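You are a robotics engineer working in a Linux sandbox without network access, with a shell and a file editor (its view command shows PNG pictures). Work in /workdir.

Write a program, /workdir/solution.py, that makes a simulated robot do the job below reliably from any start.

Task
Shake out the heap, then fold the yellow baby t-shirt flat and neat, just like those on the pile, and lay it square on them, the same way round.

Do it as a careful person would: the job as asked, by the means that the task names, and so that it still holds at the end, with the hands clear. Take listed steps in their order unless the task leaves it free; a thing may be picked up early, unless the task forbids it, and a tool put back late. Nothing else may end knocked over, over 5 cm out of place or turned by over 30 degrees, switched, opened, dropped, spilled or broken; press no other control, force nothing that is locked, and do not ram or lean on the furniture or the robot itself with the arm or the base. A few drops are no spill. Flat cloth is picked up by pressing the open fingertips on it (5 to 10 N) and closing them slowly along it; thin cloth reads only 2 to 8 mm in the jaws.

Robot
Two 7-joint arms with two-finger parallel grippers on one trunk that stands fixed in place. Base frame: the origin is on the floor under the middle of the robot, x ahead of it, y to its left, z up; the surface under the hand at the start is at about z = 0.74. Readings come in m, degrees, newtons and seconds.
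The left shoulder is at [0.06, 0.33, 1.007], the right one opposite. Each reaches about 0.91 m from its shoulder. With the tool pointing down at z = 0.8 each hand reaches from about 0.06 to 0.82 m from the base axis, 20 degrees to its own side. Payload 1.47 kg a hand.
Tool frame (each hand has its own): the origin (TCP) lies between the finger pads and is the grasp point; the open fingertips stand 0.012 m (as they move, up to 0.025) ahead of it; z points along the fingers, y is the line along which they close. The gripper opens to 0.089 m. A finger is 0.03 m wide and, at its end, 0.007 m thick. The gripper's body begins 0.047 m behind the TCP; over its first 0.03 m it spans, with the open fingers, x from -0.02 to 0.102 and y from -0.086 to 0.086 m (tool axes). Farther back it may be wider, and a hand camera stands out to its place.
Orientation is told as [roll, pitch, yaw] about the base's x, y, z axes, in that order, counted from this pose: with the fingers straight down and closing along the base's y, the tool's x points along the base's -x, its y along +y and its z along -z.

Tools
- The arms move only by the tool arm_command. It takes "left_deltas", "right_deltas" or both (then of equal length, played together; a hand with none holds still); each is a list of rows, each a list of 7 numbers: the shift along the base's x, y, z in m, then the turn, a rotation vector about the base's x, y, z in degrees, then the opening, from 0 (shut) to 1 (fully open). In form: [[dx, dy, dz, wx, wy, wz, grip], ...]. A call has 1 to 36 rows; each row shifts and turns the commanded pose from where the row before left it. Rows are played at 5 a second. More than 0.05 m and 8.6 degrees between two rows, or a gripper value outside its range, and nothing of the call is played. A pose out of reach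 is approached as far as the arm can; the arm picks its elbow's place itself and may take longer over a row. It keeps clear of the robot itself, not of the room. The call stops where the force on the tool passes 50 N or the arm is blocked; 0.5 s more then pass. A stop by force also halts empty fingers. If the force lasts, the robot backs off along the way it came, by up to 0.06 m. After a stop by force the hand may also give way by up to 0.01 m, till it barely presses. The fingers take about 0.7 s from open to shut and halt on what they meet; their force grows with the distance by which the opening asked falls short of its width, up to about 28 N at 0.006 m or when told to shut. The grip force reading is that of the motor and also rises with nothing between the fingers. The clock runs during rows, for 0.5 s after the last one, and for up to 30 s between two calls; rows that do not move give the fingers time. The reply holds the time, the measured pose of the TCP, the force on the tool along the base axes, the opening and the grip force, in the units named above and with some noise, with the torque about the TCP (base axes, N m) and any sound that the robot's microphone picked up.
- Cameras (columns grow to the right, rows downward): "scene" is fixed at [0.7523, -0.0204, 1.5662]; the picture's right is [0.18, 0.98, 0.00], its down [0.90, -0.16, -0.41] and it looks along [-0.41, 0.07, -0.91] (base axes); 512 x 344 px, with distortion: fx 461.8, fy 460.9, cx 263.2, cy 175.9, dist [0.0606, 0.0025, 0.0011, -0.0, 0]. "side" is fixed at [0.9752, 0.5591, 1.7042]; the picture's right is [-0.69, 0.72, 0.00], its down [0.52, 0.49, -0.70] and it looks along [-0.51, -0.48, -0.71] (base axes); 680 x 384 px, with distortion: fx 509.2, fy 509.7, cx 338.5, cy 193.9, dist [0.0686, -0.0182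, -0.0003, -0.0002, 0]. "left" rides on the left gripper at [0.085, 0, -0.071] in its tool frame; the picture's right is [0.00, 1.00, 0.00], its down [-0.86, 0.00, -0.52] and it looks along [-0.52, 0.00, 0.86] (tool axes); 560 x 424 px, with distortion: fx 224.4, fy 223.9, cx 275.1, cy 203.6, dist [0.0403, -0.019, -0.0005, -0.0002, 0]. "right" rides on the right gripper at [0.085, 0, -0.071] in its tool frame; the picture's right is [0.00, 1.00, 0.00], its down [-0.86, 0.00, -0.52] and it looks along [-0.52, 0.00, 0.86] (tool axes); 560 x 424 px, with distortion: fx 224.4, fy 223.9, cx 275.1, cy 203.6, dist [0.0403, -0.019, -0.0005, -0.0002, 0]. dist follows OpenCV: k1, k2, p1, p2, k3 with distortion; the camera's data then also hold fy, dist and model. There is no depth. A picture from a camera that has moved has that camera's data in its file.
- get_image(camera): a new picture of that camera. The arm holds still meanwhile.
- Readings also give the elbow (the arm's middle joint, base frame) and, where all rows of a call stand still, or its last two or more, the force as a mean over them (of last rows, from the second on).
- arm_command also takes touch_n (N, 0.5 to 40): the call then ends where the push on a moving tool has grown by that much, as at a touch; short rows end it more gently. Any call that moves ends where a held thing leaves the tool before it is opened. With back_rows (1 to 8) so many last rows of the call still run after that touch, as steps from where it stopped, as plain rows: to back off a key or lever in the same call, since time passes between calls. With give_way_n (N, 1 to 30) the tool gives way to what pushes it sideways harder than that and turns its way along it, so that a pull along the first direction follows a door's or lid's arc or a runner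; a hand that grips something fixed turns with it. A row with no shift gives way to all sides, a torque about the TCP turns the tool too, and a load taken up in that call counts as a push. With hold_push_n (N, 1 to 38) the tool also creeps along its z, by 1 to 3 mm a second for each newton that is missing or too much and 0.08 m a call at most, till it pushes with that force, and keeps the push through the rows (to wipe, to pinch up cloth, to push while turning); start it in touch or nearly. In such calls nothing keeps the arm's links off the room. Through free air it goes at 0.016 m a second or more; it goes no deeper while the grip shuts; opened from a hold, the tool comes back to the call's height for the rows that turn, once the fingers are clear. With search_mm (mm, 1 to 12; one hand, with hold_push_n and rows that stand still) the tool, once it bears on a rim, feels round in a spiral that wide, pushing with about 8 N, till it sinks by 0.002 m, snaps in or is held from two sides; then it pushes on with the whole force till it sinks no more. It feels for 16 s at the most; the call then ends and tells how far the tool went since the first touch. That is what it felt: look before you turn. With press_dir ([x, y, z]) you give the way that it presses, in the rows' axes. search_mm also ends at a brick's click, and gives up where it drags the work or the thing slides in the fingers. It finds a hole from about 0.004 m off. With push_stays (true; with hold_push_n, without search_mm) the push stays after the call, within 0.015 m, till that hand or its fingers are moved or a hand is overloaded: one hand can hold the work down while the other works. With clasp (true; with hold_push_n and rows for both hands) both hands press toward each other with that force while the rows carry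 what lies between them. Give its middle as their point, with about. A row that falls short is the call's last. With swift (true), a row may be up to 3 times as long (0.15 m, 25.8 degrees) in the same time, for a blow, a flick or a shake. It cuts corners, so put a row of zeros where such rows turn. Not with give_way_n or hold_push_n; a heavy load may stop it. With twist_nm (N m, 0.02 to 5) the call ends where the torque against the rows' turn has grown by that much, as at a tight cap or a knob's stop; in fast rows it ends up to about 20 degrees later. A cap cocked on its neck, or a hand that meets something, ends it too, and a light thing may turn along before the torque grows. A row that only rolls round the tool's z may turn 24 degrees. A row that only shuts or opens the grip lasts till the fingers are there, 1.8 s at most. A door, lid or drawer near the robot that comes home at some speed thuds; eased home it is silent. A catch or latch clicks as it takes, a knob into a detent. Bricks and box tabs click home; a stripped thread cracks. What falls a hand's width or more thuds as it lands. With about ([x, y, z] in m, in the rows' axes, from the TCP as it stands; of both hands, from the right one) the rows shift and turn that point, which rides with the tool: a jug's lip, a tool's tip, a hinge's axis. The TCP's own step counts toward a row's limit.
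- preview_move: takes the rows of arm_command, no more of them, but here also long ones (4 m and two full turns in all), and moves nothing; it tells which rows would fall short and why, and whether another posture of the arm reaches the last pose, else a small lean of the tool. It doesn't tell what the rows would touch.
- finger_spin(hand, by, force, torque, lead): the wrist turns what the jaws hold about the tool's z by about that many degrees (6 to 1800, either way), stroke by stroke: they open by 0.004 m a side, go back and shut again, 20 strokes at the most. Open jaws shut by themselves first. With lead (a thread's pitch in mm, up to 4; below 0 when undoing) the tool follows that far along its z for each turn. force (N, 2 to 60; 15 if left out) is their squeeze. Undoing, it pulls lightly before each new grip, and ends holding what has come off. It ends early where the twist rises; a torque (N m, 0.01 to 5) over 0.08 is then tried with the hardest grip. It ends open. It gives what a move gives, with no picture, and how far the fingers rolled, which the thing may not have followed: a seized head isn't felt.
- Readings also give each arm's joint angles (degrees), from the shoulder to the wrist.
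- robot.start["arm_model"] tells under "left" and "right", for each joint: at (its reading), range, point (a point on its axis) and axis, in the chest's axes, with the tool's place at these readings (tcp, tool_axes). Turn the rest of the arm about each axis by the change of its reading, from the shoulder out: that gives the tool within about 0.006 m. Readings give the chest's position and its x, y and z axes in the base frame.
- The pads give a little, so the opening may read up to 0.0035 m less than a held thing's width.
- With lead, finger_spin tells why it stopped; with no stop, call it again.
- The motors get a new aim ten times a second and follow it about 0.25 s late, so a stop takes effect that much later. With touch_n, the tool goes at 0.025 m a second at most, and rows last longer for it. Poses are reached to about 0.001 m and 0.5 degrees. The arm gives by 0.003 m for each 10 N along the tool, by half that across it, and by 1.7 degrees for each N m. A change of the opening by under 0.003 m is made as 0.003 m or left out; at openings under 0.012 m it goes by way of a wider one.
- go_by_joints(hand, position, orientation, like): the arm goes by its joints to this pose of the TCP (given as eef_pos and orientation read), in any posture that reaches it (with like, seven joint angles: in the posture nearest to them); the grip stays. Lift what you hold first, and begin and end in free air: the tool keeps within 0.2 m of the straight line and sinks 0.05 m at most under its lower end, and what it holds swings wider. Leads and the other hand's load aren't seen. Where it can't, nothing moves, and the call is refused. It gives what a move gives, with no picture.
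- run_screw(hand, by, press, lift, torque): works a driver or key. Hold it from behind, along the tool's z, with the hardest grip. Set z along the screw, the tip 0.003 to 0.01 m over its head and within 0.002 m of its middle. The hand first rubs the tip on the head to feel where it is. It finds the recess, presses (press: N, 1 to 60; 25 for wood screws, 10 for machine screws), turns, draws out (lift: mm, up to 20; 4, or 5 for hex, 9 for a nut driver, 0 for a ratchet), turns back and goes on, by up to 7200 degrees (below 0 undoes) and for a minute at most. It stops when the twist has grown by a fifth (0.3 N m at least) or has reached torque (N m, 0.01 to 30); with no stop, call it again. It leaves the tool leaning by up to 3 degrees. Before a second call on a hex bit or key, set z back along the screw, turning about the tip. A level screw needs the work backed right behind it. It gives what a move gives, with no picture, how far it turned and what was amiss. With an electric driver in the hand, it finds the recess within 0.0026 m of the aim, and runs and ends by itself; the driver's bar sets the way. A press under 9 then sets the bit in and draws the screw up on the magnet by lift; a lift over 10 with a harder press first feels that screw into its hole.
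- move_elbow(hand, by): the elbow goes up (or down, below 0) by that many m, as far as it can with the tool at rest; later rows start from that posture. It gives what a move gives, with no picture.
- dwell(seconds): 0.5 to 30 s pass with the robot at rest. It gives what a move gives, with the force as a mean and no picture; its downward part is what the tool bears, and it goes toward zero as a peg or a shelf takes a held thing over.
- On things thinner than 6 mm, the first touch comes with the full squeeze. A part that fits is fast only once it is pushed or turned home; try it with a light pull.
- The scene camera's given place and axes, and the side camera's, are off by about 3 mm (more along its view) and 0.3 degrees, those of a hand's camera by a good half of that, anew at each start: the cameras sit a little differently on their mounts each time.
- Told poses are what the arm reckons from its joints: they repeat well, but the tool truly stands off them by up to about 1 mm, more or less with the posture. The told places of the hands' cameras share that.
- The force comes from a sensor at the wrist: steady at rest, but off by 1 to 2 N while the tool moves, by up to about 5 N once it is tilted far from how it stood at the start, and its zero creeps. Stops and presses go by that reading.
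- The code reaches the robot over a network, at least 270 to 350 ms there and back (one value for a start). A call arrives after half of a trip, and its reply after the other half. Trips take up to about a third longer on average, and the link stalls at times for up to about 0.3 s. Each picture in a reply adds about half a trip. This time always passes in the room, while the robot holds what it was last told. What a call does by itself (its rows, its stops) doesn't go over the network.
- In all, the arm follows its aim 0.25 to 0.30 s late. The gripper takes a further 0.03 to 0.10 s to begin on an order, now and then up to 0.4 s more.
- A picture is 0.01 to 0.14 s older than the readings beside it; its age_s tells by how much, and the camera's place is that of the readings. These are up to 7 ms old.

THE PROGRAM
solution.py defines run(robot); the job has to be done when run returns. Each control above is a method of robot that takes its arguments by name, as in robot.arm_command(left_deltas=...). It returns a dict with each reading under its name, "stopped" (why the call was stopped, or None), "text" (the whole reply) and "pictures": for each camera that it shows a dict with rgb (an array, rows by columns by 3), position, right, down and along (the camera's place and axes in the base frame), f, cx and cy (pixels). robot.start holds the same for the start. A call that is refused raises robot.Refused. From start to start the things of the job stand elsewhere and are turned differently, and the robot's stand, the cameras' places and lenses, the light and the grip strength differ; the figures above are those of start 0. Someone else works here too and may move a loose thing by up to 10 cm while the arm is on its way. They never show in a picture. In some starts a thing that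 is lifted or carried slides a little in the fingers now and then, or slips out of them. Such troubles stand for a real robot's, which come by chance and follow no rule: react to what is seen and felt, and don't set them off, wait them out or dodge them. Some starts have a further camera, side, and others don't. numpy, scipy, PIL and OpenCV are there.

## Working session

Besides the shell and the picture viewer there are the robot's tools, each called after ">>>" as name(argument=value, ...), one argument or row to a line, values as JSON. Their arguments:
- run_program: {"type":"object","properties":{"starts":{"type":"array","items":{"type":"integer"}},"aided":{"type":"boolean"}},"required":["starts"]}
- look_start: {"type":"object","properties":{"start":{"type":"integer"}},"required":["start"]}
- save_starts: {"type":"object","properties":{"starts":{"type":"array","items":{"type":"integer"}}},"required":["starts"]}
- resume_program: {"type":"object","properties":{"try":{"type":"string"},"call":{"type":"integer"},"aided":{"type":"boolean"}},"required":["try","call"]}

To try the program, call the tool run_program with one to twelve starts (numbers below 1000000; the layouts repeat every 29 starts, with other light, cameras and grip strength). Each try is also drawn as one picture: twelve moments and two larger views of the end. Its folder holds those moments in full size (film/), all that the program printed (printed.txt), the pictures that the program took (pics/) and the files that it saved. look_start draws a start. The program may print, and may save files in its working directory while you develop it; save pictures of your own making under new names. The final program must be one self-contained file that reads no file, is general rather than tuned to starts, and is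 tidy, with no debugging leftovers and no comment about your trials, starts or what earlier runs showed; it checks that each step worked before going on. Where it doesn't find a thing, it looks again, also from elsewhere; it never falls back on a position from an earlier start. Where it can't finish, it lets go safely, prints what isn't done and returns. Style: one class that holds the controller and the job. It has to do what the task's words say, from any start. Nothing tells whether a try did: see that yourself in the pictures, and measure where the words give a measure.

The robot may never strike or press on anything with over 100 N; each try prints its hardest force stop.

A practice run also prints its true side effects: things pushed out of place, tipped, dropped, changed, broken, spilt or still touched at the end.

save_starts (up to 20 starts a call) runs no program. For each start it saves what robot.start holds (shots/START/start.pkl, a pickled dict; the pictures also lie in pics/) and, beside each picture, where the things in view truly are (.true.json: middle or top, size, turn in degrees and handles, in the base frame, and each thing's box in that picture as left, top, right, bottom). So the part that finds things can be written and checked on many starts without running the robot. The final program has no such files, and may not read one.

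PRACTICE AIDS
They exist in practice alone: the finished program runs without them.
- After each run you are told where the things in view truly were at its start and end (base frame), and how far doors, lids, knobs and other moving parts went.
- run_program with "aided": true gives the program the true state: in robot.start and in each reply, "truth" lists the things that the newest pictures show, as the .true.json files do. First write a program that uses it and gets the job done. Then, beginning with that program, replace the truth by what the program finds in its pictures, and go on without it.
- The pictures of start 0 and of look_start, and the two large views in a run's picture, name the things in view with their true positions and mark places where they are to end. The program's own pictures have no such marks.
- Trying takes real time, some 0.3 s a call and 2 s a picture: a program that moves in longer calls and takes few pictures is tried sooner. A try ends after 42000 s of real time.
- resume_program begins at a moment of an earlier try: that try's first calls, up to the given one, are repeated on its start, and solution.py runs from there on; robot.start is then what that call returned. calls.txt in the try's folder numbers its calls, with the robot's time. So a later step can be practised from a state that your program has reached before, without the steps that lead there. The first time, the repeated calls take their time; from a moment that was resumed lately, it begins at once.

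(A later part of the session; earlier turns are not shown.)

View /workdir/viz/a.jpg

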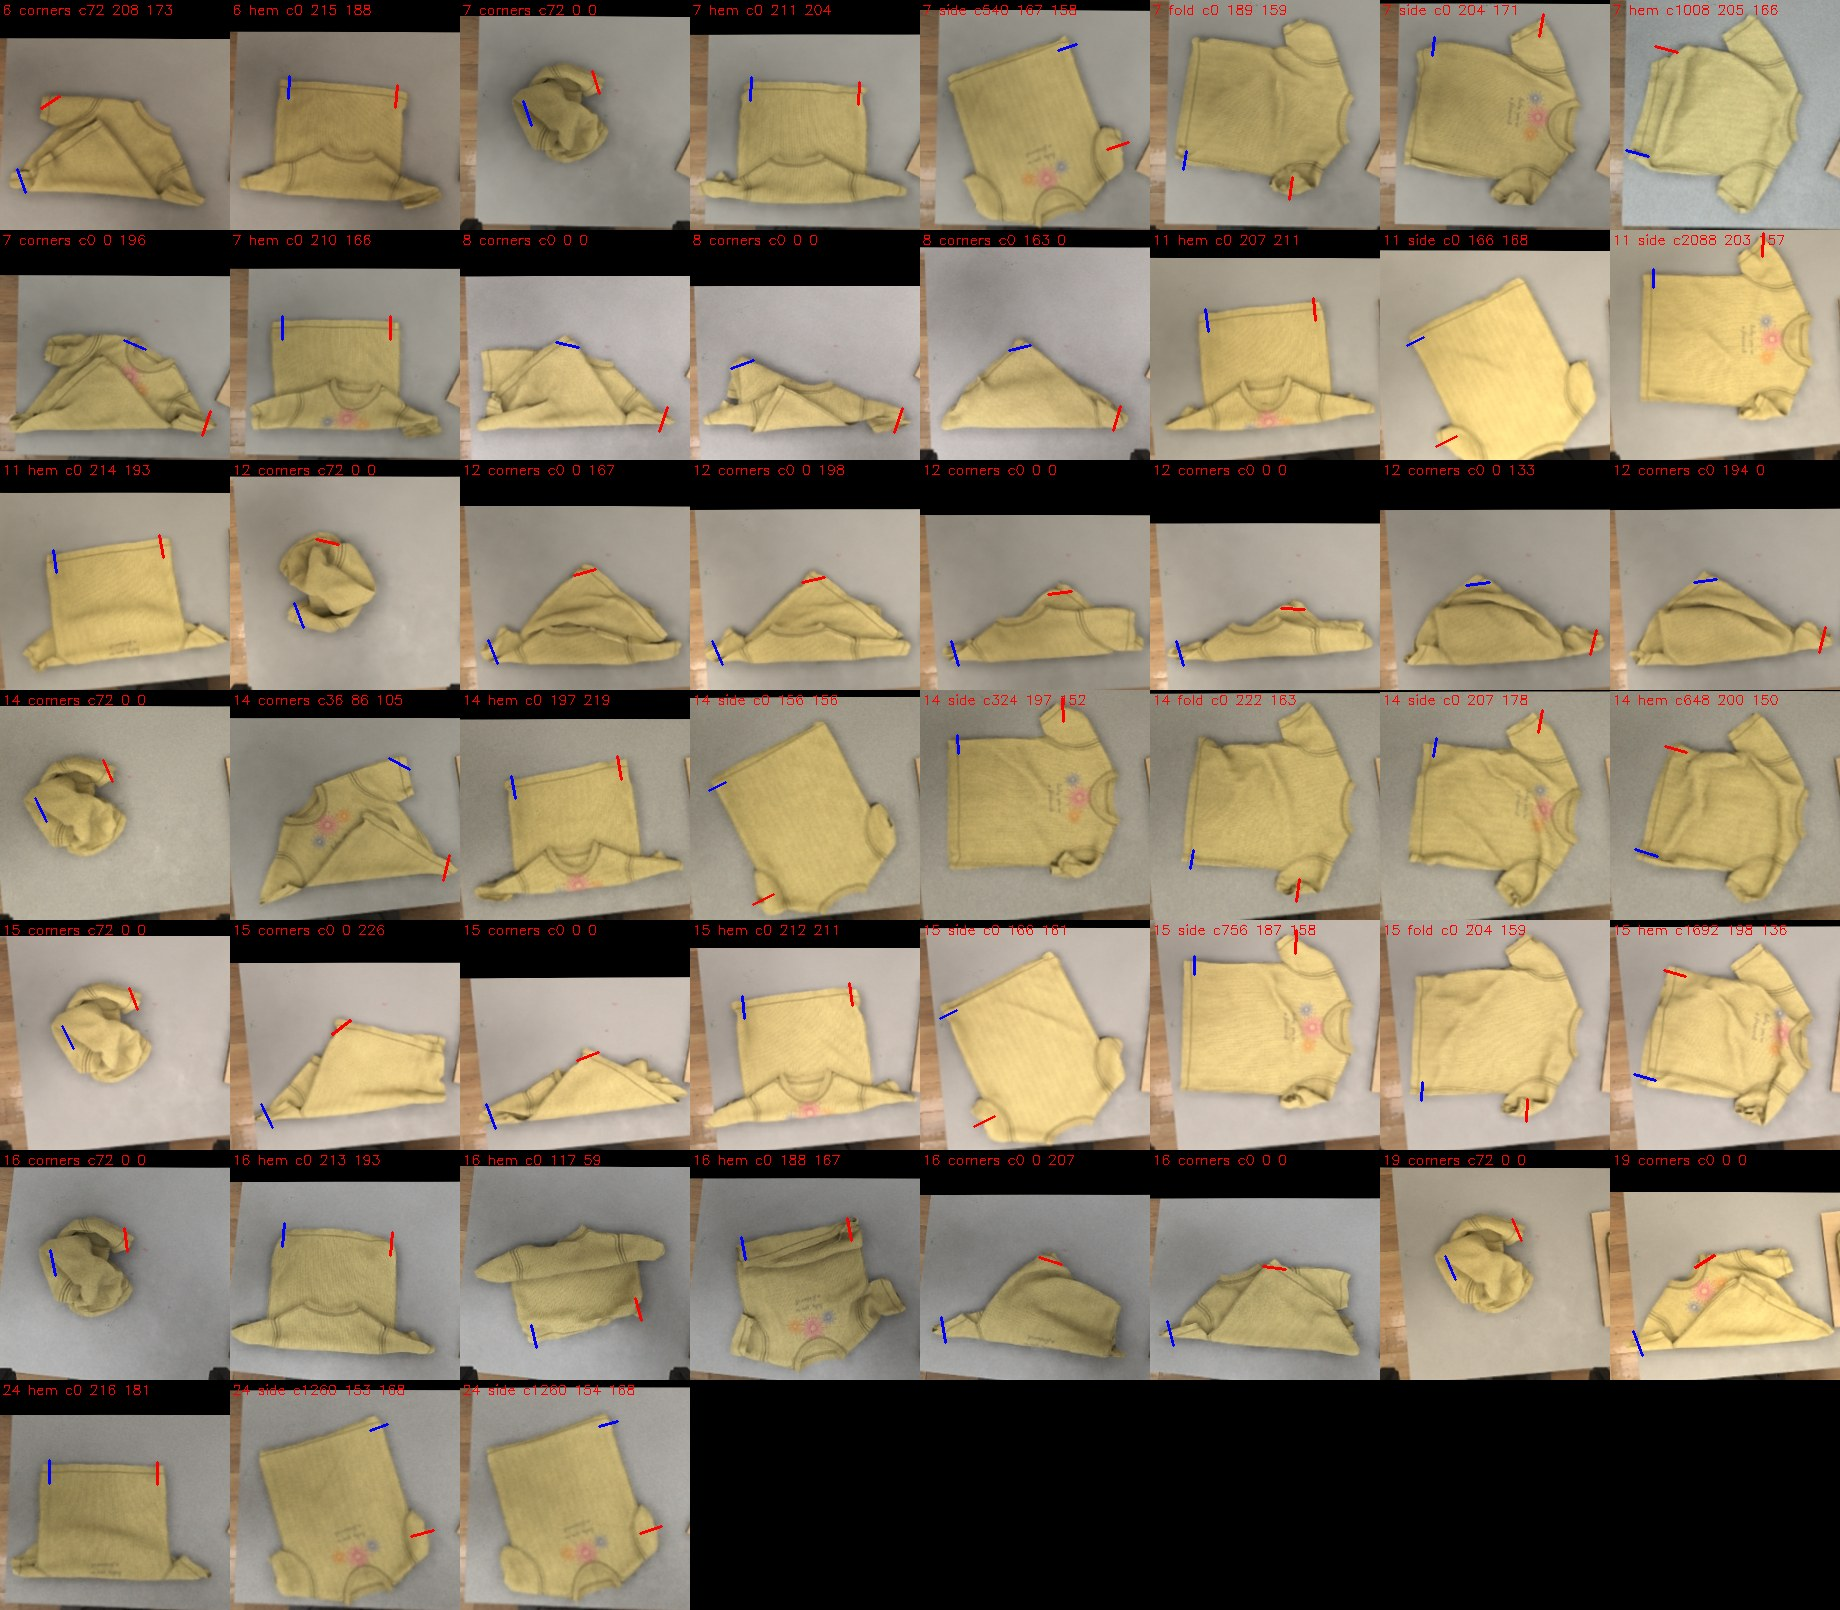

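```bash
cd /workdir; ls; ls dev; wc -l dev/core.py dev/hooks.py dev/exp.py; cat dev/mk.sh; cat dev/exp.py; cat dev/hooks.py
```

```text
__pycache__
dev
pics
runs
shots
solution.py
start0
viz
__pycache__
base.py
col.py
core.py
core_008.py
core_020.py
exp.py
fake.py
geo.py
hooks.py
lg.sh
mk.sh
mont.py
o.py
panto.py
panto2.py
show.py
t1.py
t10.py
t11.py
t12.py
t2.py
t3.py
t4.py
t5.py
t6.py
t7.py
t8.py
t9.py
 1039 dev/core.py
   88 dev/hooks.py
   30 dev/exp.py
 1157 total
cd /workdir; cat dev/core.py dev/hooks.py dev/${1:-exp}.py > solution.py; python3 -m py_compile solution.py && date
class Dev2(Dev):
    def look_at_fold(s,frame,middle,height):
        shirt,pts=super().look_at_fold(frame,middle,height)
        lo,hi=np.percentile(pts,[0.5,99.5],axis=0)
        s.draw('fold',centre=s.on_shirt(frame,(middle,0)),half=0.22,z=TABLE_Z+height)
        s.say('    fold u',lo[0].round(3),hi[0].round(3),'size',(hi-lo).round(3),'fill %.2f'%(len(pts)*CELL**2/np.prod(hi-lo)),'widths',[np.round([pts[abs(pts[:,0]-u)<.004,1].min(),pts[abs(pts[:,0]-u)<.004,1].max()],3).tolist() for u in np.linspace(lo[0]+.02,hi[0]-.04,4)])
        return shirt,pts
    def locate_board(s,p):
        fit,f=super().locate_board(p); s.say('    board fit %.2f'%fit,(f-s.pile).round(3))
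        if s.holding: cv2.imwrite('v%03d_hang.jpg'%s.robot.n,p['rgb'][:,:,::-1])
        return fit,f
    def check_stack(s):
        try: super().check_stack()
        finally:
            s.say('    verdict',*[np.round(x,3).tolist() for x in getattr(s,'verdict',[])])
            s.draw('end',[s.on_shirt(s.pile,np.array([[1,1],[1,-1],[-1,-1],[-1,1]])*PACKET/2)],centre=s.pile[:2],half=0.15,z=PILE_Z+0.01)
            s.say('    truth',[t for t in s.robot.truth or [] if t['name'].startswith('yellow')])
def run(robot):
    j=Dev2(robot); n=int(os.getcwd().split('start')[-1].split('_')[0].split('/')[0])
    try:
        if j.state['time']>1:
            import glob
            j.load(sorted(os.path.basename(os.path.dirname(f)) for f in glob.glob('/workdir/runs/*_start%d/survey.pkl'%n))[-1])
        else:
            j.flap=[0,0.08][n%2]
            j.survey()
        j.carry_to_pile(*j.fold(j.lay_flat(8)))
        j.check_stack()
    except Exception as e:
        j.say(traceback.format_exc()); print('ERR',e)


# ======================= development hooks =======================
import time, pickle, traceback, os, json
WALL=6000
class Watchdog(Exception): pass
class Logged:
    def __init__(s, robot):
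        s._r=robot; s.start=robot.start; s.Refused=robot.Refused; s.t0=time.time(); s.n=0; s.f=open('log.txt','a'); s.truth=robot.start.get('truth'); s.job=None
    def say(s,*a): print(*a,file=s.f,flush=True)
    def __getattr__(s,name):
        def call(**kw):
            if time.time()-s.t0>WALL or s.n>520: raise Watchdog()
            r=getattr(s._r,name)(**kw); s.n+=1
            if r.get('truth'): s.truth=r['truth']
            who='/'.join(f.name for f in traceback.extract_stack()[-5:-1] if f.name not in('move','move_both','run','<module>','call'))
            if name=='get_image':
                y=[t for t in (r.get('truth') or []) if t['name'].startswith('yellow')]
                s.say('[%d] pic'%s.n,kw['camera'],*([{k:y[0].get(k) for k in('own_corners','neck','lies_open','top_z')}] if y else []))
            elif 'time' in r:
                s.say('[%d] %s w%.0f t%.1f'%(s.n,who,time.time()-s.t0,r['time']),
                  *['%s %s %s F%s g%.4f j%s'%(h[0].upper(),np.round(r[h+'_eef_pos'],3).tolist(),np.round(r[h+'_orientation']).astype(int).tolist(),r[h+'_wrist_force'],r[h+'_finger_gap'],[round(r[h+'_joint angles'][i]) for i in(0,2,4,6)]) for h in SIDE])
                for l in r['text'].split('\n'):
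                    if not any(l.startswith(k) for k in('time','left_','right_','chest','left joints','right joints')) and 'as much as was asked' not in l: s.say('    !',l)
            return r
        return call
class Dev(ShirtFolder):
    def __init__(s,robot):
        robot=Logged(robot)
        if 'time' not in robot.start: robot.start=robot.dwell(seconds=0.5)
        super().__init__(robot); s.say=robot.say; s.last=None
    def look(s,*a,**k):
        s.last=super().look(*a,**k); return s.last
    def snap(s,cam='side'):
        if cam in s.robot._r.start.get('pictures',{}) or True:
            try: return s.robot.get_image(camera=cam)['pictures'][cam]
            except Exception as e: s.say('no picture',e)
    def draw(s,tag,lines=(),points=(),mask=None,centre=None,half=0.27,z=CLOTH_Z,pic=None):
        res=0.001; c=s.spot if centre is None else centre; pic=pic or s.last
        n=int(2*half/res); g=np.stack(np.mgrid[:n,:n],-1)*-res+c+half
        u,v=s.pixels(pic,np.dstack([g,np.full((n,n),z)]))
        im=cv2.remap(np.ascontiguousarray(pic['rgb'][:,:,::-1]),u.astype(np.float32),v.astype(np.float32),cv2.INTER_CUBIC)
        px=lambda p:np.round((c+half-np.asarray(p))/res)[...,::-1].astype(np.int32)
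        if mask is not None:
            for q in px(GRID[mask&~ndimage.binary_erosion(mask)]): cv2.circle(im,tuple(map(int,q)),0,(0,200,0))
        for l in lines: cv2.polylines(im,[px(l)],False,(255,0,0),1)
        for nrm,off in s.edges: cv2.polylines(im,[px([nrm*off+s.left_of(nrm)*k for k in(-2,2)])],False,(255,255,0),1)
        if s.board is not None: cv2.polylines(im,[px(s.board)],True,(255,255,0),1)
        for q in points: cv2.circle(im,tuple(map(int,px(q))),4,(0,0,255),1)
        cv2.putText(im,tag,(4,n-8),0,0.5,(0,0,0),1)
        cv2.imwrite('v%03d_%s.jpg'%(s.robot.n,tag.split()[0]),im)
    def outline(s,frame):
        h=np.array([HEM,ARMPIT,CUFF_LOW,CUFF_TOP,SEAM_TOP,COLLAR,NAPE]); return s.on_shirt(frame,np.vstack([h,h[::-1]*[1,-1],h[:1]]))
    def read_shirt(s,shirt,view):
        r=super().read_shirt(shirt,view)
        t='read h%.1f n%.1f s%.1f %.1f up%d'%(r['hem']*1e3,r['neck']*1e3,r['sleeves'][1]*1e3,r['sleeves'][-1]*1e3,r['print_up'])
        s.say('   ',t,r['frame'].round(3).tolist()); s.draw(t,[s.outline(r['frame'])],mask=shirt); return r
    def pinch(s,grasps,*a,**k):
        s.say('    pinch',{h:[np.round(x,3).tolist() for x in g if x is not None] for h,g in grasps.items()})
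        s.draw('pinch',[[g[0]+s.left_of(g[1])*g[2]*k/2 for k in(-1,1)] for g in grasps.values() if g[1] is not None],[g[0] for g in grasps.values()])
        return super().pinch(grasps,*a,**k)
    def next_step(s,seen,steps):
        r=super().next_step(seen,steps); s.say('    STEP',r,'t%.0f'%s.state['time']); return r
    def let_go(s,reason):
        s.say('    LETGO',reason,'@','/'.join(f.name for f in traceback.extract_tb(reason.__traceback__))); return super().let_go(reason)
    def survey(s):
        super().survey()
        t=[t for t in (s.robot._r.start.get('truth') or []) if t['name'].startswith('folded')]
        s.say('    survey pile',s.pile.round(3),s.pile_size.round(3),'true',[(x['centre'],x['yaw']+90) for x in t if x['centre'][2]>.77],'spot',s.spot.round(3),'edges',[(round(s.angle(n)),round(o,3)) for n,o in s.edges])
        s.save()
    def save(s):
        pickle.dump({k:getattr(s,k) for k in('edges','board','spot','ahead','pile','pile_size')},open('survey.pkl','wb'))
    def load(s,run):
        s.__dict__.update(pickle.load(open('/workdir/runs/%s/survey.pkl'%run,'rb'))); s.save()
    def show(s,tag,p=None,h=0.33,z=0.752,half=0.2):
        p=s.spot if p is None else p
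        pic=s.look(s.nearer_hand(p),p,h); s.draw(tag,centre=p,half=half,z=z); return pic
    def shot(s,tag,cam):
        p=s.snap(cam)
        if p is not None: cv2.imwrite('v%03d_%s_%s.jpg'%(s.robot.n,tag,cam),p['rgb'][:,:,::-1])
    def oblique(s,tag,p,z=0.76,side=None):
        hand=s.nearer_hand(p); d=s.unit(p-SHOULDER[hand][:2]) if side is None else side
        tilt=s.lean(d,75); yaw=s.yaw_for(hand,p,d)
        tilt=s.lean(-d,25); yaw=s.yaw_for(hand,p,d)
        at=np.array([*(p+0.17*d),z+0.135])-s.axes(yaw,tilt)@CAMERA_AT
        at[2]=max(at[2],z+0.075)
        s.move({hand:[dict(at=at,yaw=yaw,tilt=tilt,grip=1.0),{}]},step=0.1); s.shot(tag,hand)
        s.move({hand:[dict(by=[0,0,0.08])]})
```

```bash
cd /workdir; sed -n 1,420p dev/core.py
```

```text
"""Shake out a t-shirt, fold it like those on the pile and lay it on them."""
import contextlib
import itertools

import cv2
import numpy as np
from scipy import ndimage, optimize
from scipy.spatial.transform import Rotation

TABLE_Z = 0.74
CLOTH_Z = 0.744
PILE_Z = 0.789
TIME_LIMIT = 1200
SHOULDER = {"left": np.array([0.06, 0.33, 1.007]), "right": np.array([0.06, -0.33, 1.007])}
SIDE = {"left": 1, "right": -1}
OTHER = {"left": "right", "right": "left"}
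FINGERS_DOWN = np.diag([-1.0, 1.0, -1.0])
CAMERA_AT = np.array([0.085, 0.0, -0.071])
FULL_GAP = 0.089
HELD_GAP = 0.0012
FINGERTIP = 0.025
# Balls (x, y, z, radius in the tool's frame) that cover fingers, body, camera and wrist.
HAND_BALLS = np.array([(0, 0, 0.01, 0.018), (0, 0.04, -0.04, 0.03), (0, -0.04, -0.04, 0.03), (0, 0, -0.09, 0.042),
                       (0.085, 0, -0.078, 0.02), (-0.045, 0, -0.11, 0.022), (0, 0, -0.16, 0.045), (0, 0, -0.24, 0.055)])

# Top view of the table: cell [i, j] lies at GRID_ORIGIN + CELL * (i, j).
CELL = 0.002
GRID_ORIGIN = np.array([0.10, -0.75])
GRID = GRID_ORIGIN + CELL * np.stack(np.mgrid[:420, :720], axis=-1)

# One half of the flat shirt: (from the hem towards the neck, from the middle outwards).
HEM = (0.0, 0.125)
ARMPIT = (0.200, 0.129)
CUFF_LOW = (0.188, 0.166)
CUFF_TOP = (0.250, 0.208)
SEAM_TOP = (0.300, 0.115)
COLLAR = (0.335, 0.047)
NAPE = (0.324, 0.0)
MIDDLE = (0.167, 0.0)
SLEEVE_OUT = 0.148
PACKET = np.array([0.176, 0.163])


class ShirtFolder:
    """Controller and job. A hand's pose is [x, y, z, yaw, tilt about x, tilt about y, grip]."""

    def __init__(self, robot):
        self.robot = robot
        self.state = robot.start
        self.yaw = {hand: self.rough_yaw(hand) for hand in SIDE}
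        self.grip = {hand: min(1.0, self.state[hand + "_finger_gap"] / FULL_GAP) for hand in SIDE}
        self.goal, self.holding = {}, set()
        self.edges = []
        self.board = self.pile = None
        self.carried = False
        self.spot = np.array([0.5, 0.0])
        self.ahead = np.array([1.0, 0.0])

    # ---------------------------------------------------------------- geometry

    @staticmethod
    def angle(vector):
        return float(np.degrees(np.arctan2(vector[1], vector[0])))

    @staticmethod
    def heading(degrees):
        return np.array([np.cos(np.radians(degrees)), np.sin(np.radians(degrees))])

    @staticmethod
    def unit(vector):
        return vector / max(np.linalg.norm(vector), 1e-9)

    @staticmethod
    def left_of(vector):
        return np.array([-vector[1], vector[0]])

    @staticmethod
    def axes(yaw, tilt):
        lean = Rotation.from_rotvec([tilt[0], tilt[1], 0], degrees=True)
        return (lean * Rotation.from_euler("z", yaw, degrees=True)).as_matrix() @ FINGERS_DOWN

    def lean(self, direction, degrees):
        """The tilt that swings the fingertips towards a level direction."""
        return -self.left_of(self.unit(direction[:2])) * degrees

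    @staticmethod
    def stretch(hand, tips, along):
        """Distance from shoulder to wrist with the fingers along given directions; the arm is straight at 0.649 m."""
        offset = tips - 0.272 * along - SHOULDER[hand]
        depth = (offset * along).sum(axis=-1)
        return np.hypot(depth, np.linalg.norm(offset - depth[..., None] * along, axis=-1) - 0.076)

    def stretch_of_arm(self, hand, point, tilt):
        along = self.axes(0, tilt)[:, 2]
        return self.stretch(hand, point + FINGERTIP * along, along)

    def tilt_to_reach(self, hand, point, direction=None, limit=0.62):
        """The least tilt, outwards or along a given line, with which the hand gets to a point."""
        outwards = (point - SHOULDER[hand])[:2]
        direction = outwards if direction is None else direction * np.sign(direction @ outwards)
        tilts = [self.lean(direction, degrees) for degrees in range(0, 72, 2)]
        return min(tilts, key=lambda tilt: max(self.stretch_of_arm(hand, point, tilt), limit))

    def mid_yaw(self, hand, point):
        """The yaw at which the last joint is in the middle of its range."""
        return self.angle(point[:2] - SHOULDER[hand][:2]) + 180 * SIDE[hand]

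    def yaw_for(self, hand, point, camera_side):
        """The yaw within the wrist's range that puts the hand's camera on a given side."""
        middle = self.mid_yaw(hand, point)
        return middle + (self.angle(camera_side) - middle) % 360 - 180

    def slanted(self, hand, tips, direction, degrees):
        """The tilt that points the fingertips back along a direction of travel, as far as reach and trunk allow."""
        options = []
        for slant in range(degrees, -46, -5):
            for sideways in range(-30, 31, 6):
                tilt = self.lean(-direction, slant) + self.lean(self.left_of(direction), sideways)
                along = self.axes(0, tilt)[:, 2]
                excess = max(0, self.stretch(hand, tips + [0, 0, 0.03], along) - 0.64, 0.26 - (tips - 0.272 * along)[0])
                options.append((degrees - slant + 1.2 * abs(sideways) + 4000 * excess, tilt))
        return min(options, key=lambda option: option[0])[1]

    def balls(self, pose):
        return pose[:3] + HAND_BALLS[:, :3] @ self.axes(pose[3], pose[4:6]).T

    def headroom(self, pose):
        """How far the hand's body and camera are above the table."""
        return (self.balls(pose)[3:, 2] - HAND_BALLS[3:, 3]).min() - TABLE_Z

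    @staticmethod
    def gap_between(balls, others):
        return (np.linalg.norm(balls[:, None] - others, axis=2) - HAND_BALLS[:, 3:] - HAND_BALLS[:, 3]).min()

    def aim(self, hand, tips, along, camera):
        """The waypoint with the fingertips at a point, the fingers along a direction and the camera to a side."""
        tilt = self.lean(along, np.degrees(np.arccos(-along[2])))
        level = Rotation.from_rotvec([-tilt[0], -tilt[1], 0], degrees=True).apply([*camera, 0] - along * (along[:2] @ camera))
        return dict(tips=tips, tilt=tilt, yaw=self.yaw_for(hand, tips, level))

    def on_shirt(self, frame, points):
        """Shirt coordinates to table coordinates; a frame is [x, y, heading] of the hem's middle."""
        up = self.heading(frame[2])
        return frame[:2] + np.asarray(points) @ np.array([up, self.left_of(up)])

    def in_frame(self, frame, points):
        up = self.heading(frame[2])
        return (points - frame[:2]) @ np.array([up, self.left_of(up)]).T

    # ------------------------------------------------------------------ motion

    def position(self, hand):
        return np.array(self.state[hand + "_eef_pos"])

    def rough_yaw(self, hand):
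        """The yaw with its full turns, as the last joint tells it."""
        return self.mid_yaw(hand, self.position(hand)) + SIDE[hand] * self.state[hand + "_joint angles"][6]

    def pose(self, hand):
        turn = Rotation.from_euler("xyz", self.state[hand + "_orientation"], degrees=True)
        up = turn.apply([0, 0, 1])
        tilt = self.unit(np.cross([0, 0, 1], up)) * np.degrees(np.arccos(np.clip(up[2], -1, 1)))
        yaw = (Rotation.from_rotvec(-tilt, degrees=True) * turn).as_rotvec(degrees=True)[2]
        yaw += 360 * round((self.yaw[hand] - yaw) / 360)
        return np.array([*self.position(hand), yaw, *tilt[:2], self.grip[hand]])

    def fingertips(self, hand):
        pose = self.pose(hand)
        return pose[:3] + FINGERTIP * self.axes(0, pose[4:6])[:, 2]

    def next_pose(self, hand, pose, at=None, tips=None, by=None, yaw=None, tilt=None, grip=None, rows=1):
        pose = pose.copy()
        if at is not None or tips is not None:
            pose[:3] = tips if at is None else at
        if by is not None:
            pose[:3] += by
        if yaw is not None:
            pose[3] = yaw
        if tilt is not None:
            pose[4:6] = self.tilt_to_reach(hand, pose[:3]) if isinstance(tilt, str) else tilt
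        if tips is not None:
            pose[:3] -= FINGERTIP * self.axes(0, pose[4:6])[:, 2]
        if grip is not None:
            pose[6] = grip
        pose[2] += max(0, 0.012 - self.headroom(pose))
        return pose, rows

    @staticmethod
    def steps(start, end, step, rows=1):
        """The poses of the hands after each of the rows that take them from start to end."""
        change = end - start
        turn = (abs(change[:, 3]) + np.linalg.norm(change[:, 4:6], axis=1)).max()
        count = max(rows, np.linalg.norm(change[:, :3], axis=1).max() / step, turn / (20 if step > 0.05 else 8))
        return list(np.linspace(start, end, int(np.ceil(count - 1e-6)) + 1)[1:])

    def plan(self, ways, step):
        path = [np.array([self.pose(hand) for hand in ways])]
        for index in range(max(map(len, ways.values()))):
            goals, rows = zip(*[self.next_pose(hand, last, **(way[index] if index < len(way) else {}))
                                for (hand, way), last in zip(ways.items(), path[-1])])
            path += self.steps(path[-1], np.array(goals), step, max(rows))
        return path

    def clearance(self, ways):
        """The gap between the two hands, all along the way."""
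        poses, gaps = {hand: self.pose(hand) for hand in SIDE}, []
        for moment in self.plan(ways, 0.02):
            poses.update(zip(ways, moment))
            gaps.append(self.gap_between(*map(self.balls, poses.values())))
        return np.array(gaps)

    def move(self, ways, step=0.045, **options):
        """Take one or both hands through their waypoints (arguments of next_pose) in step."""
        gaps = self.clearance(ways)
        if gaps.min() < min(0, gaps[0] - 0.003):
            raise RuntimeError("the hands would meet")
        start, *rest = self.plan(ways, step)
        self.goal.update(zip(ways, rest[-1]))
        if step > 0.05:
            options["swift"] = True
        for _ in range(8):
            lead = self.steps(start, rest[0], step)[:-1]
            part = np.array([start, *lead, *rest][:37])
            for hand, poses in zip(ways, part.swapaxes(0, 1)):
                options[hand + "_deltas"] = [self.row(a, b) for a, b in zip(poses, poses[1:])]
            self.state = self.robot.arm_command(**options)
            fell_short, reached = "out of reach" in self.state["text"], len(part) - 1
            if fell_short or self.state["stopped"]:
                misses = np.linalg.norm(part[::-1, :, :3] - [self.position(hand) for hand in ways], axis=2)
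                reached -= misses.sum(axis=1).argmin()
            for hand, pose in zip(ways, part[reached]):
                self.yaw[hand], self.grip[hand] = pose[3], pose[6]
            self.check_hold()
            if self.state["stopped"]:
                if "touch_n" in options:
                    return
                raise RuntimeError("the arm was stopped: " + self.state["stopped"])
            start, rest = part[reached], rest[max(fell_short, reached - len(lead)):]
            if not rest:
                return
            if fell_short:
                start, rest = np.array([self.pose(hand) for hand in ways]), rest[len(rest) // 3:]

    def shortfall(self, hand):
        return np.linalg.norm(self.position(hand) - self.goal[hand][:3])

    def easy_posture(self, hand, pose):
        """Rough joint angles for a pose, with no joint near its end."""
        twist = np.clip(SIDE[hand] * (pose[3] - self.mid_yaw(hand, pose)), -170, 170)
        return np.array([-SIDE[hand] * self.angle(pose[:3] - SHOULDER[hand]), 0, 0, 110, 0, 80, twist])

    def wound_up(self, hand):
        off = abs(self.state[hand + "_joint angles"] - self.easy_posture(hand, self.pose(hand)))
        return off[::2].max() > 75

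    def change_posture(self, hand, pose):
        turn = Rotation.from_matrix(self.axes(pose[3], pose[4:6]) @ FINGERS_DOWN)
        try:
            self.state = self.robot.go_by_joints(hand=hand, position=pose[:3].tolist(),
                                                 orientation=turn.as_euler("xyz", degrees=True).tolist(),
                                                 like=self.easy_posture(hand, pose).tolist())
        except self.robot.Refused:
            return
        self.yaw[hand] = self.rough_yaw(hand)

    def in_turn(self, ways):
        """The ways timed so that the hands keep clear of each other: together, one after the other, or roundabout."""
        def timings(ways):
            yield ways
            for first in ways if len(ways) == 2 else ():
                yield {first: ways[first], OTHER[first]: [{}] * len(ways[first]) + ways[OTHER[first]]}

        def after(first, then):
            count = max(map(len, first.values()))
            return {hand: (first[hand] + [{}] * count)[:count] + then[hand] for hand in then}

        options = list(timings(ways))
        if not self.holding and len(ways) == 2:
            apart = self.unit((self.position("left") - self.position("right")) * [1, 1, 0])
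            parting = {hand: [dict(by=0.025 * side * apart)] for hand, side in SIDE.items()}
            options += [after(parting, timing) for timing in timings(ways)]
            options += [after(out, timing) for out in timings({hand: self.parking(hand) for hand in SIDE})
                        for timing in timings(ways)]
        margins = []
        for option in options:
            gaps = self.clearance(option)
            margins.append(gaps.min())
            if gaps.min() > min(0.03, gaps[0] - 0.002, gaps[-1] - 0.002):
                break
        return options[np.argmax(margins)]

    def travel(self, ways, step=0.10):
        """Move through free air; an empty arm that falls short, or has wound up its shoulder, changes its posture."""
        self.move(self.in_turn(ways), step)
        for hand in sorted(ways, key=lambda hand: -SIDE[hand] * (self.goal[hand][1] - self.spot[1])):
            apart = np.linalg.norm(self.goal[hand][:3] - self.position(OTHER[hand])) > 0.3
            unwind = self.wound_up(hand) and self.position(hand)[2] > 0.95
            if hand not in self.holding and apart and (unwind or self.shortfall(hand) > 0.03):
                self.change_posture(hand, self.goal[hand])

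    def row(self, start, end):
        turn = Rotation.from_matrix(self.axes(end[3], end[4:6]) @ self.axes(start[3], start[4:6]).T)
        return np.r_[end[:3] - start[:3], turn.as_rotvec(degrees=True), np.clip(end[6], 0, 1)].tolist()

    def check_hold(self):
        for hand in self.holding:
            if self.state[hand + "_finger_gap"] < HELD_GAP:
                raise RuntimeError(f"the {hand} hand holds no cloth")

    def parking(self, hand):
        """Waypoints up and out to the hand's own side."""
        here = self.position(hand)
        there = np.array([0.38, self.spot[1] * 0.5 + 0.45 * SIDE[hand], 1.02])
        way = [dict(at=[*here[:2], 0.90])] if here[2] < 0.86 else []
        return way + [dict(at=there, yaw=225 * SIDE[hand], tilt=(0, 0))]

    def pinch_poses(self, hand, point, line, gap, top, either_way):
        """Poses just over a point with both fingertips level and the jaws about square to a line, easiest first."""
        options = []
        for skew in (0, 12, -12, 25, -25):
            for turned in (0, 180) if either_way else (0,):
                camera_side = self.heading(self.angle(line) + skew + turned)
                yaw = self.yaw_for(hand, point, camera_side)
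                for lean in range(-18, 55, 6):
                    tilt = self.lean(camera_side, lean)
                    along = self.axes(0, tilt)[:, 2]
                    tips = np.array([*point, top + 0.015 * np.linalg.norm(along[:2])]) - 0.002 * along
                    if abs(yaw - self.mid_yaw(hand, point)) < 157 and self.stretch(hand, tips - 0.04 * along, along) < 0.642:
                        options.append((lean ** 2 + 3 * skew ** 2 + 2 * turned,
                                        np.array([*(tips - FINGERTIP * along), yaw, *tilt, gap / FULL_GAP])))
        return sorted(options, key=lambda option: option[0])

    def plan_pinch(self, grasps, top=CLOTH_Z, either_way=True):
        """How awkward grasps (hand -> point, side for the camera, opening) are, and the easiest poses for them."""
        choices = []
        for hand, (point, line, gap) in grasps.items():
            for normal, offset in self.edges:
                point = point - normal * max(0, point @ normal + 0.008 - offset)
            choices.append([(cost, pose, self.balls(pose)) for cost, pose in self.pinch_poses(hand, point, line, gap, top, either_way)])
        for choice in sorted(itertools.product(*choices), key=lambda choice: sum(option[0] for option in choice)):
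            costs, poses, balls = zip(*choice)
            if len(balls) == 1 or (self.gap_between(*balls) > 0.008 and np.linalg.norm(balls[0][-1] - balls[1][-1]) > 0.19):
                return sum(costs), dict(zip(grasps, poses))
        return np.inf, None

    def pinch(self, grasps, top=CLOTH_Z, drift=(0, 0), either_way=True):
        """Press the open fingertips on the cloth and close them along it, drifting so that one finger stays put."""
        _, poses = self.plan_pinch(grasps, top, either_way)
        if poses is None:
            raise RuntimeError("the hands cannot get at the cloth")
        over = {hand: self.parking(hand) for hand in SIDE if hand not in self.holding}
        for hand, pose in poses.items():
            over[hand] = [dict(at=pose[:3] - 0.07 * self.axes(0, pose[4:6])[:, 2], yaw=pose[3], tilt=pose[4:6], grip=pose[6])]
        self.travel(over)
        self.move({hand: [dict(at=pose[:3], yaw=pose[3], tilt=pose[4:6], grip=pose[6], rows=4)] for hand, pose in poses.items()})
        if max(map(self.shortfall, grasps)) > 0.015:
            raise RuntimeError("the cloth is out of reach")
        self.move({hand: [dict(rows=3), dict(grip=0.016 / FULL_GAP, by=[*np.multiply(drift, gap / 2 - 0.006), 0], rows=4),
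                          dict(grip=0.0)] for hand, (_, _, gap) in grasps.items()}, hold_push_n=7.0)
        self.holding |= set(grasps)
        self.check_hold()

    def release(self, hands, gap, away=(0, 0)):
        """Open the jaws and draw the fingers out of the cloth."""
        self.holding -= set(hands)
        inwards = 0.012 * np.sign(0.45 - np.mean([self.position(hand)[0] for hand in hands]))
        self.move({hand: [dict(grip=gap / FULL_GAP, rows=2), dict(by=[*away, 0.02], rows=2), dict(by=[inwards, 0, 0.06], rows=2)]
                   for hand in hands})

    # ------------------------------------------------------------------ vision

    @staticmethod
    def pixels(picture, points):
        offset = points - picture["position"]
        depth = np.maximum(offset @ picture["along"], 1e-3)
        x, y = offset @ picture["right"] / depth, offset @ picture["down"] / depth
        k1, k2, p1, p2, k3 = picture.get("dist", np.zeros(5))
        r2 = np.minimum(x * x + y * y, 3.0)
        scale = 1 + r2 * (k1 + r2 * (k2 + r2 * k3))
        u = x * scale + 2 * p1 * x * y + p2 * (r2 + 2 * x * x)
        v = y * scale + p1 * (r2 + 2 * y * y) + 2 * p2 * x * y
        return picture["f"] * u + picture["cx"], picture.get("fy", picture["f"]) * v + picture["cy"]

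    def top_view(self, picture, height=CLOTH_Z):
        """Sort what a hand camera shows above its fingertips by colour, on a level plane."""
        rgb = picture["rgb"][:int(picture["cy"] + 0.11 * picture["f"])]
        logs = np.log(cv2.GaussianBlur(rgb.astype(np.float32), (0, 0), 0.7) + 6)
        colour = np.dstack([logs[..., 0] - logs[..., 1], logs[..., 1] - logs[..., 2], logs[..., 1]])
        greys = colour[(abs(colour[..., 0]) < 0.25) & (abs(colour[..., 1]) < 0.25) & (colour[..., 2] > 4.2)]
        if len(greys) < 500:
            raise RuntimeError("the table is not in the picture")
        for radius in (0.12, 0.06, 0.04):
            grey = np.median(greys, axis=0)
            greys = greys[np.linalg.norm((greys - grey)[:, :2], axis=1) < radius]
        u, v = self.pixels(picture, np.dstack([GRID, np.full(GRID.shape[:2], height)]))
        seen = (u > 1) & (u < rgb.shape[1] - 2) & (v > 1) & (v < rgb.shape[0] - 2)
        flat = cv2.remap(colour - grey, u.astype(np.float32), v.astype(np.float32), cv2.INTER_LINEAR)
        red, yellow, light = np.moveaxis(flat, 2, 0)
        cloth = seen & (yellow > 0.19) & (red < 0.38 * yellow) & (light > -1.3)
        cloth = ndimage.binary_opening(cloth, iterations=1)
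        pink = seen & (red > 0.16) & (red > 1.1 * yellow) & ndimage.binary_dilation(cloth, iterations=12)
        cloth = ndimage.binary_fill_holes(ndimage.binary_closing(cloth | pink, iterations=2))
        return dict(eye=np.array(picture["position"]), seen=seen, cloth=cloth, red=red, yellow=yellow,
                    table=seen & (np.hypot(red, yellow) < 0.08) & (light > -0.6),
                    wood=seen & ~cloth & (red > 0.07) & (red > 0.42 * yellow),
                    pink=pink)

    def look(self, hand, point, height, camera_side=(1.0, 0.0), lean=14):
        """Bring a hand's camera over a point, the other hand out of the way, and take a picture."""
        yaw, tilt = self.yaw_for(hand, point, camera_side), self.lean(np.array(camera_side), lean)
        at = np.array([*point, TABLE_Z + height]) - self.axes(yaw, tilt) @ CAMERA_AT
        ways = {hand: [dict(at=at, yaw=yaw, tilt=tilt, grip=1.0)]}
        if OTHER[hand] not in self.holding:
            ways[OTHER[hand]] = self.parking(OTHER[hand])
        self.travel({name: way + [dict(rows=1)] for name, way in ways.items()})
        return self.picture(hand)

    def picture(self, hand):
        return self.robot.get_image(camera=hand)["pictures"][hand]
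```

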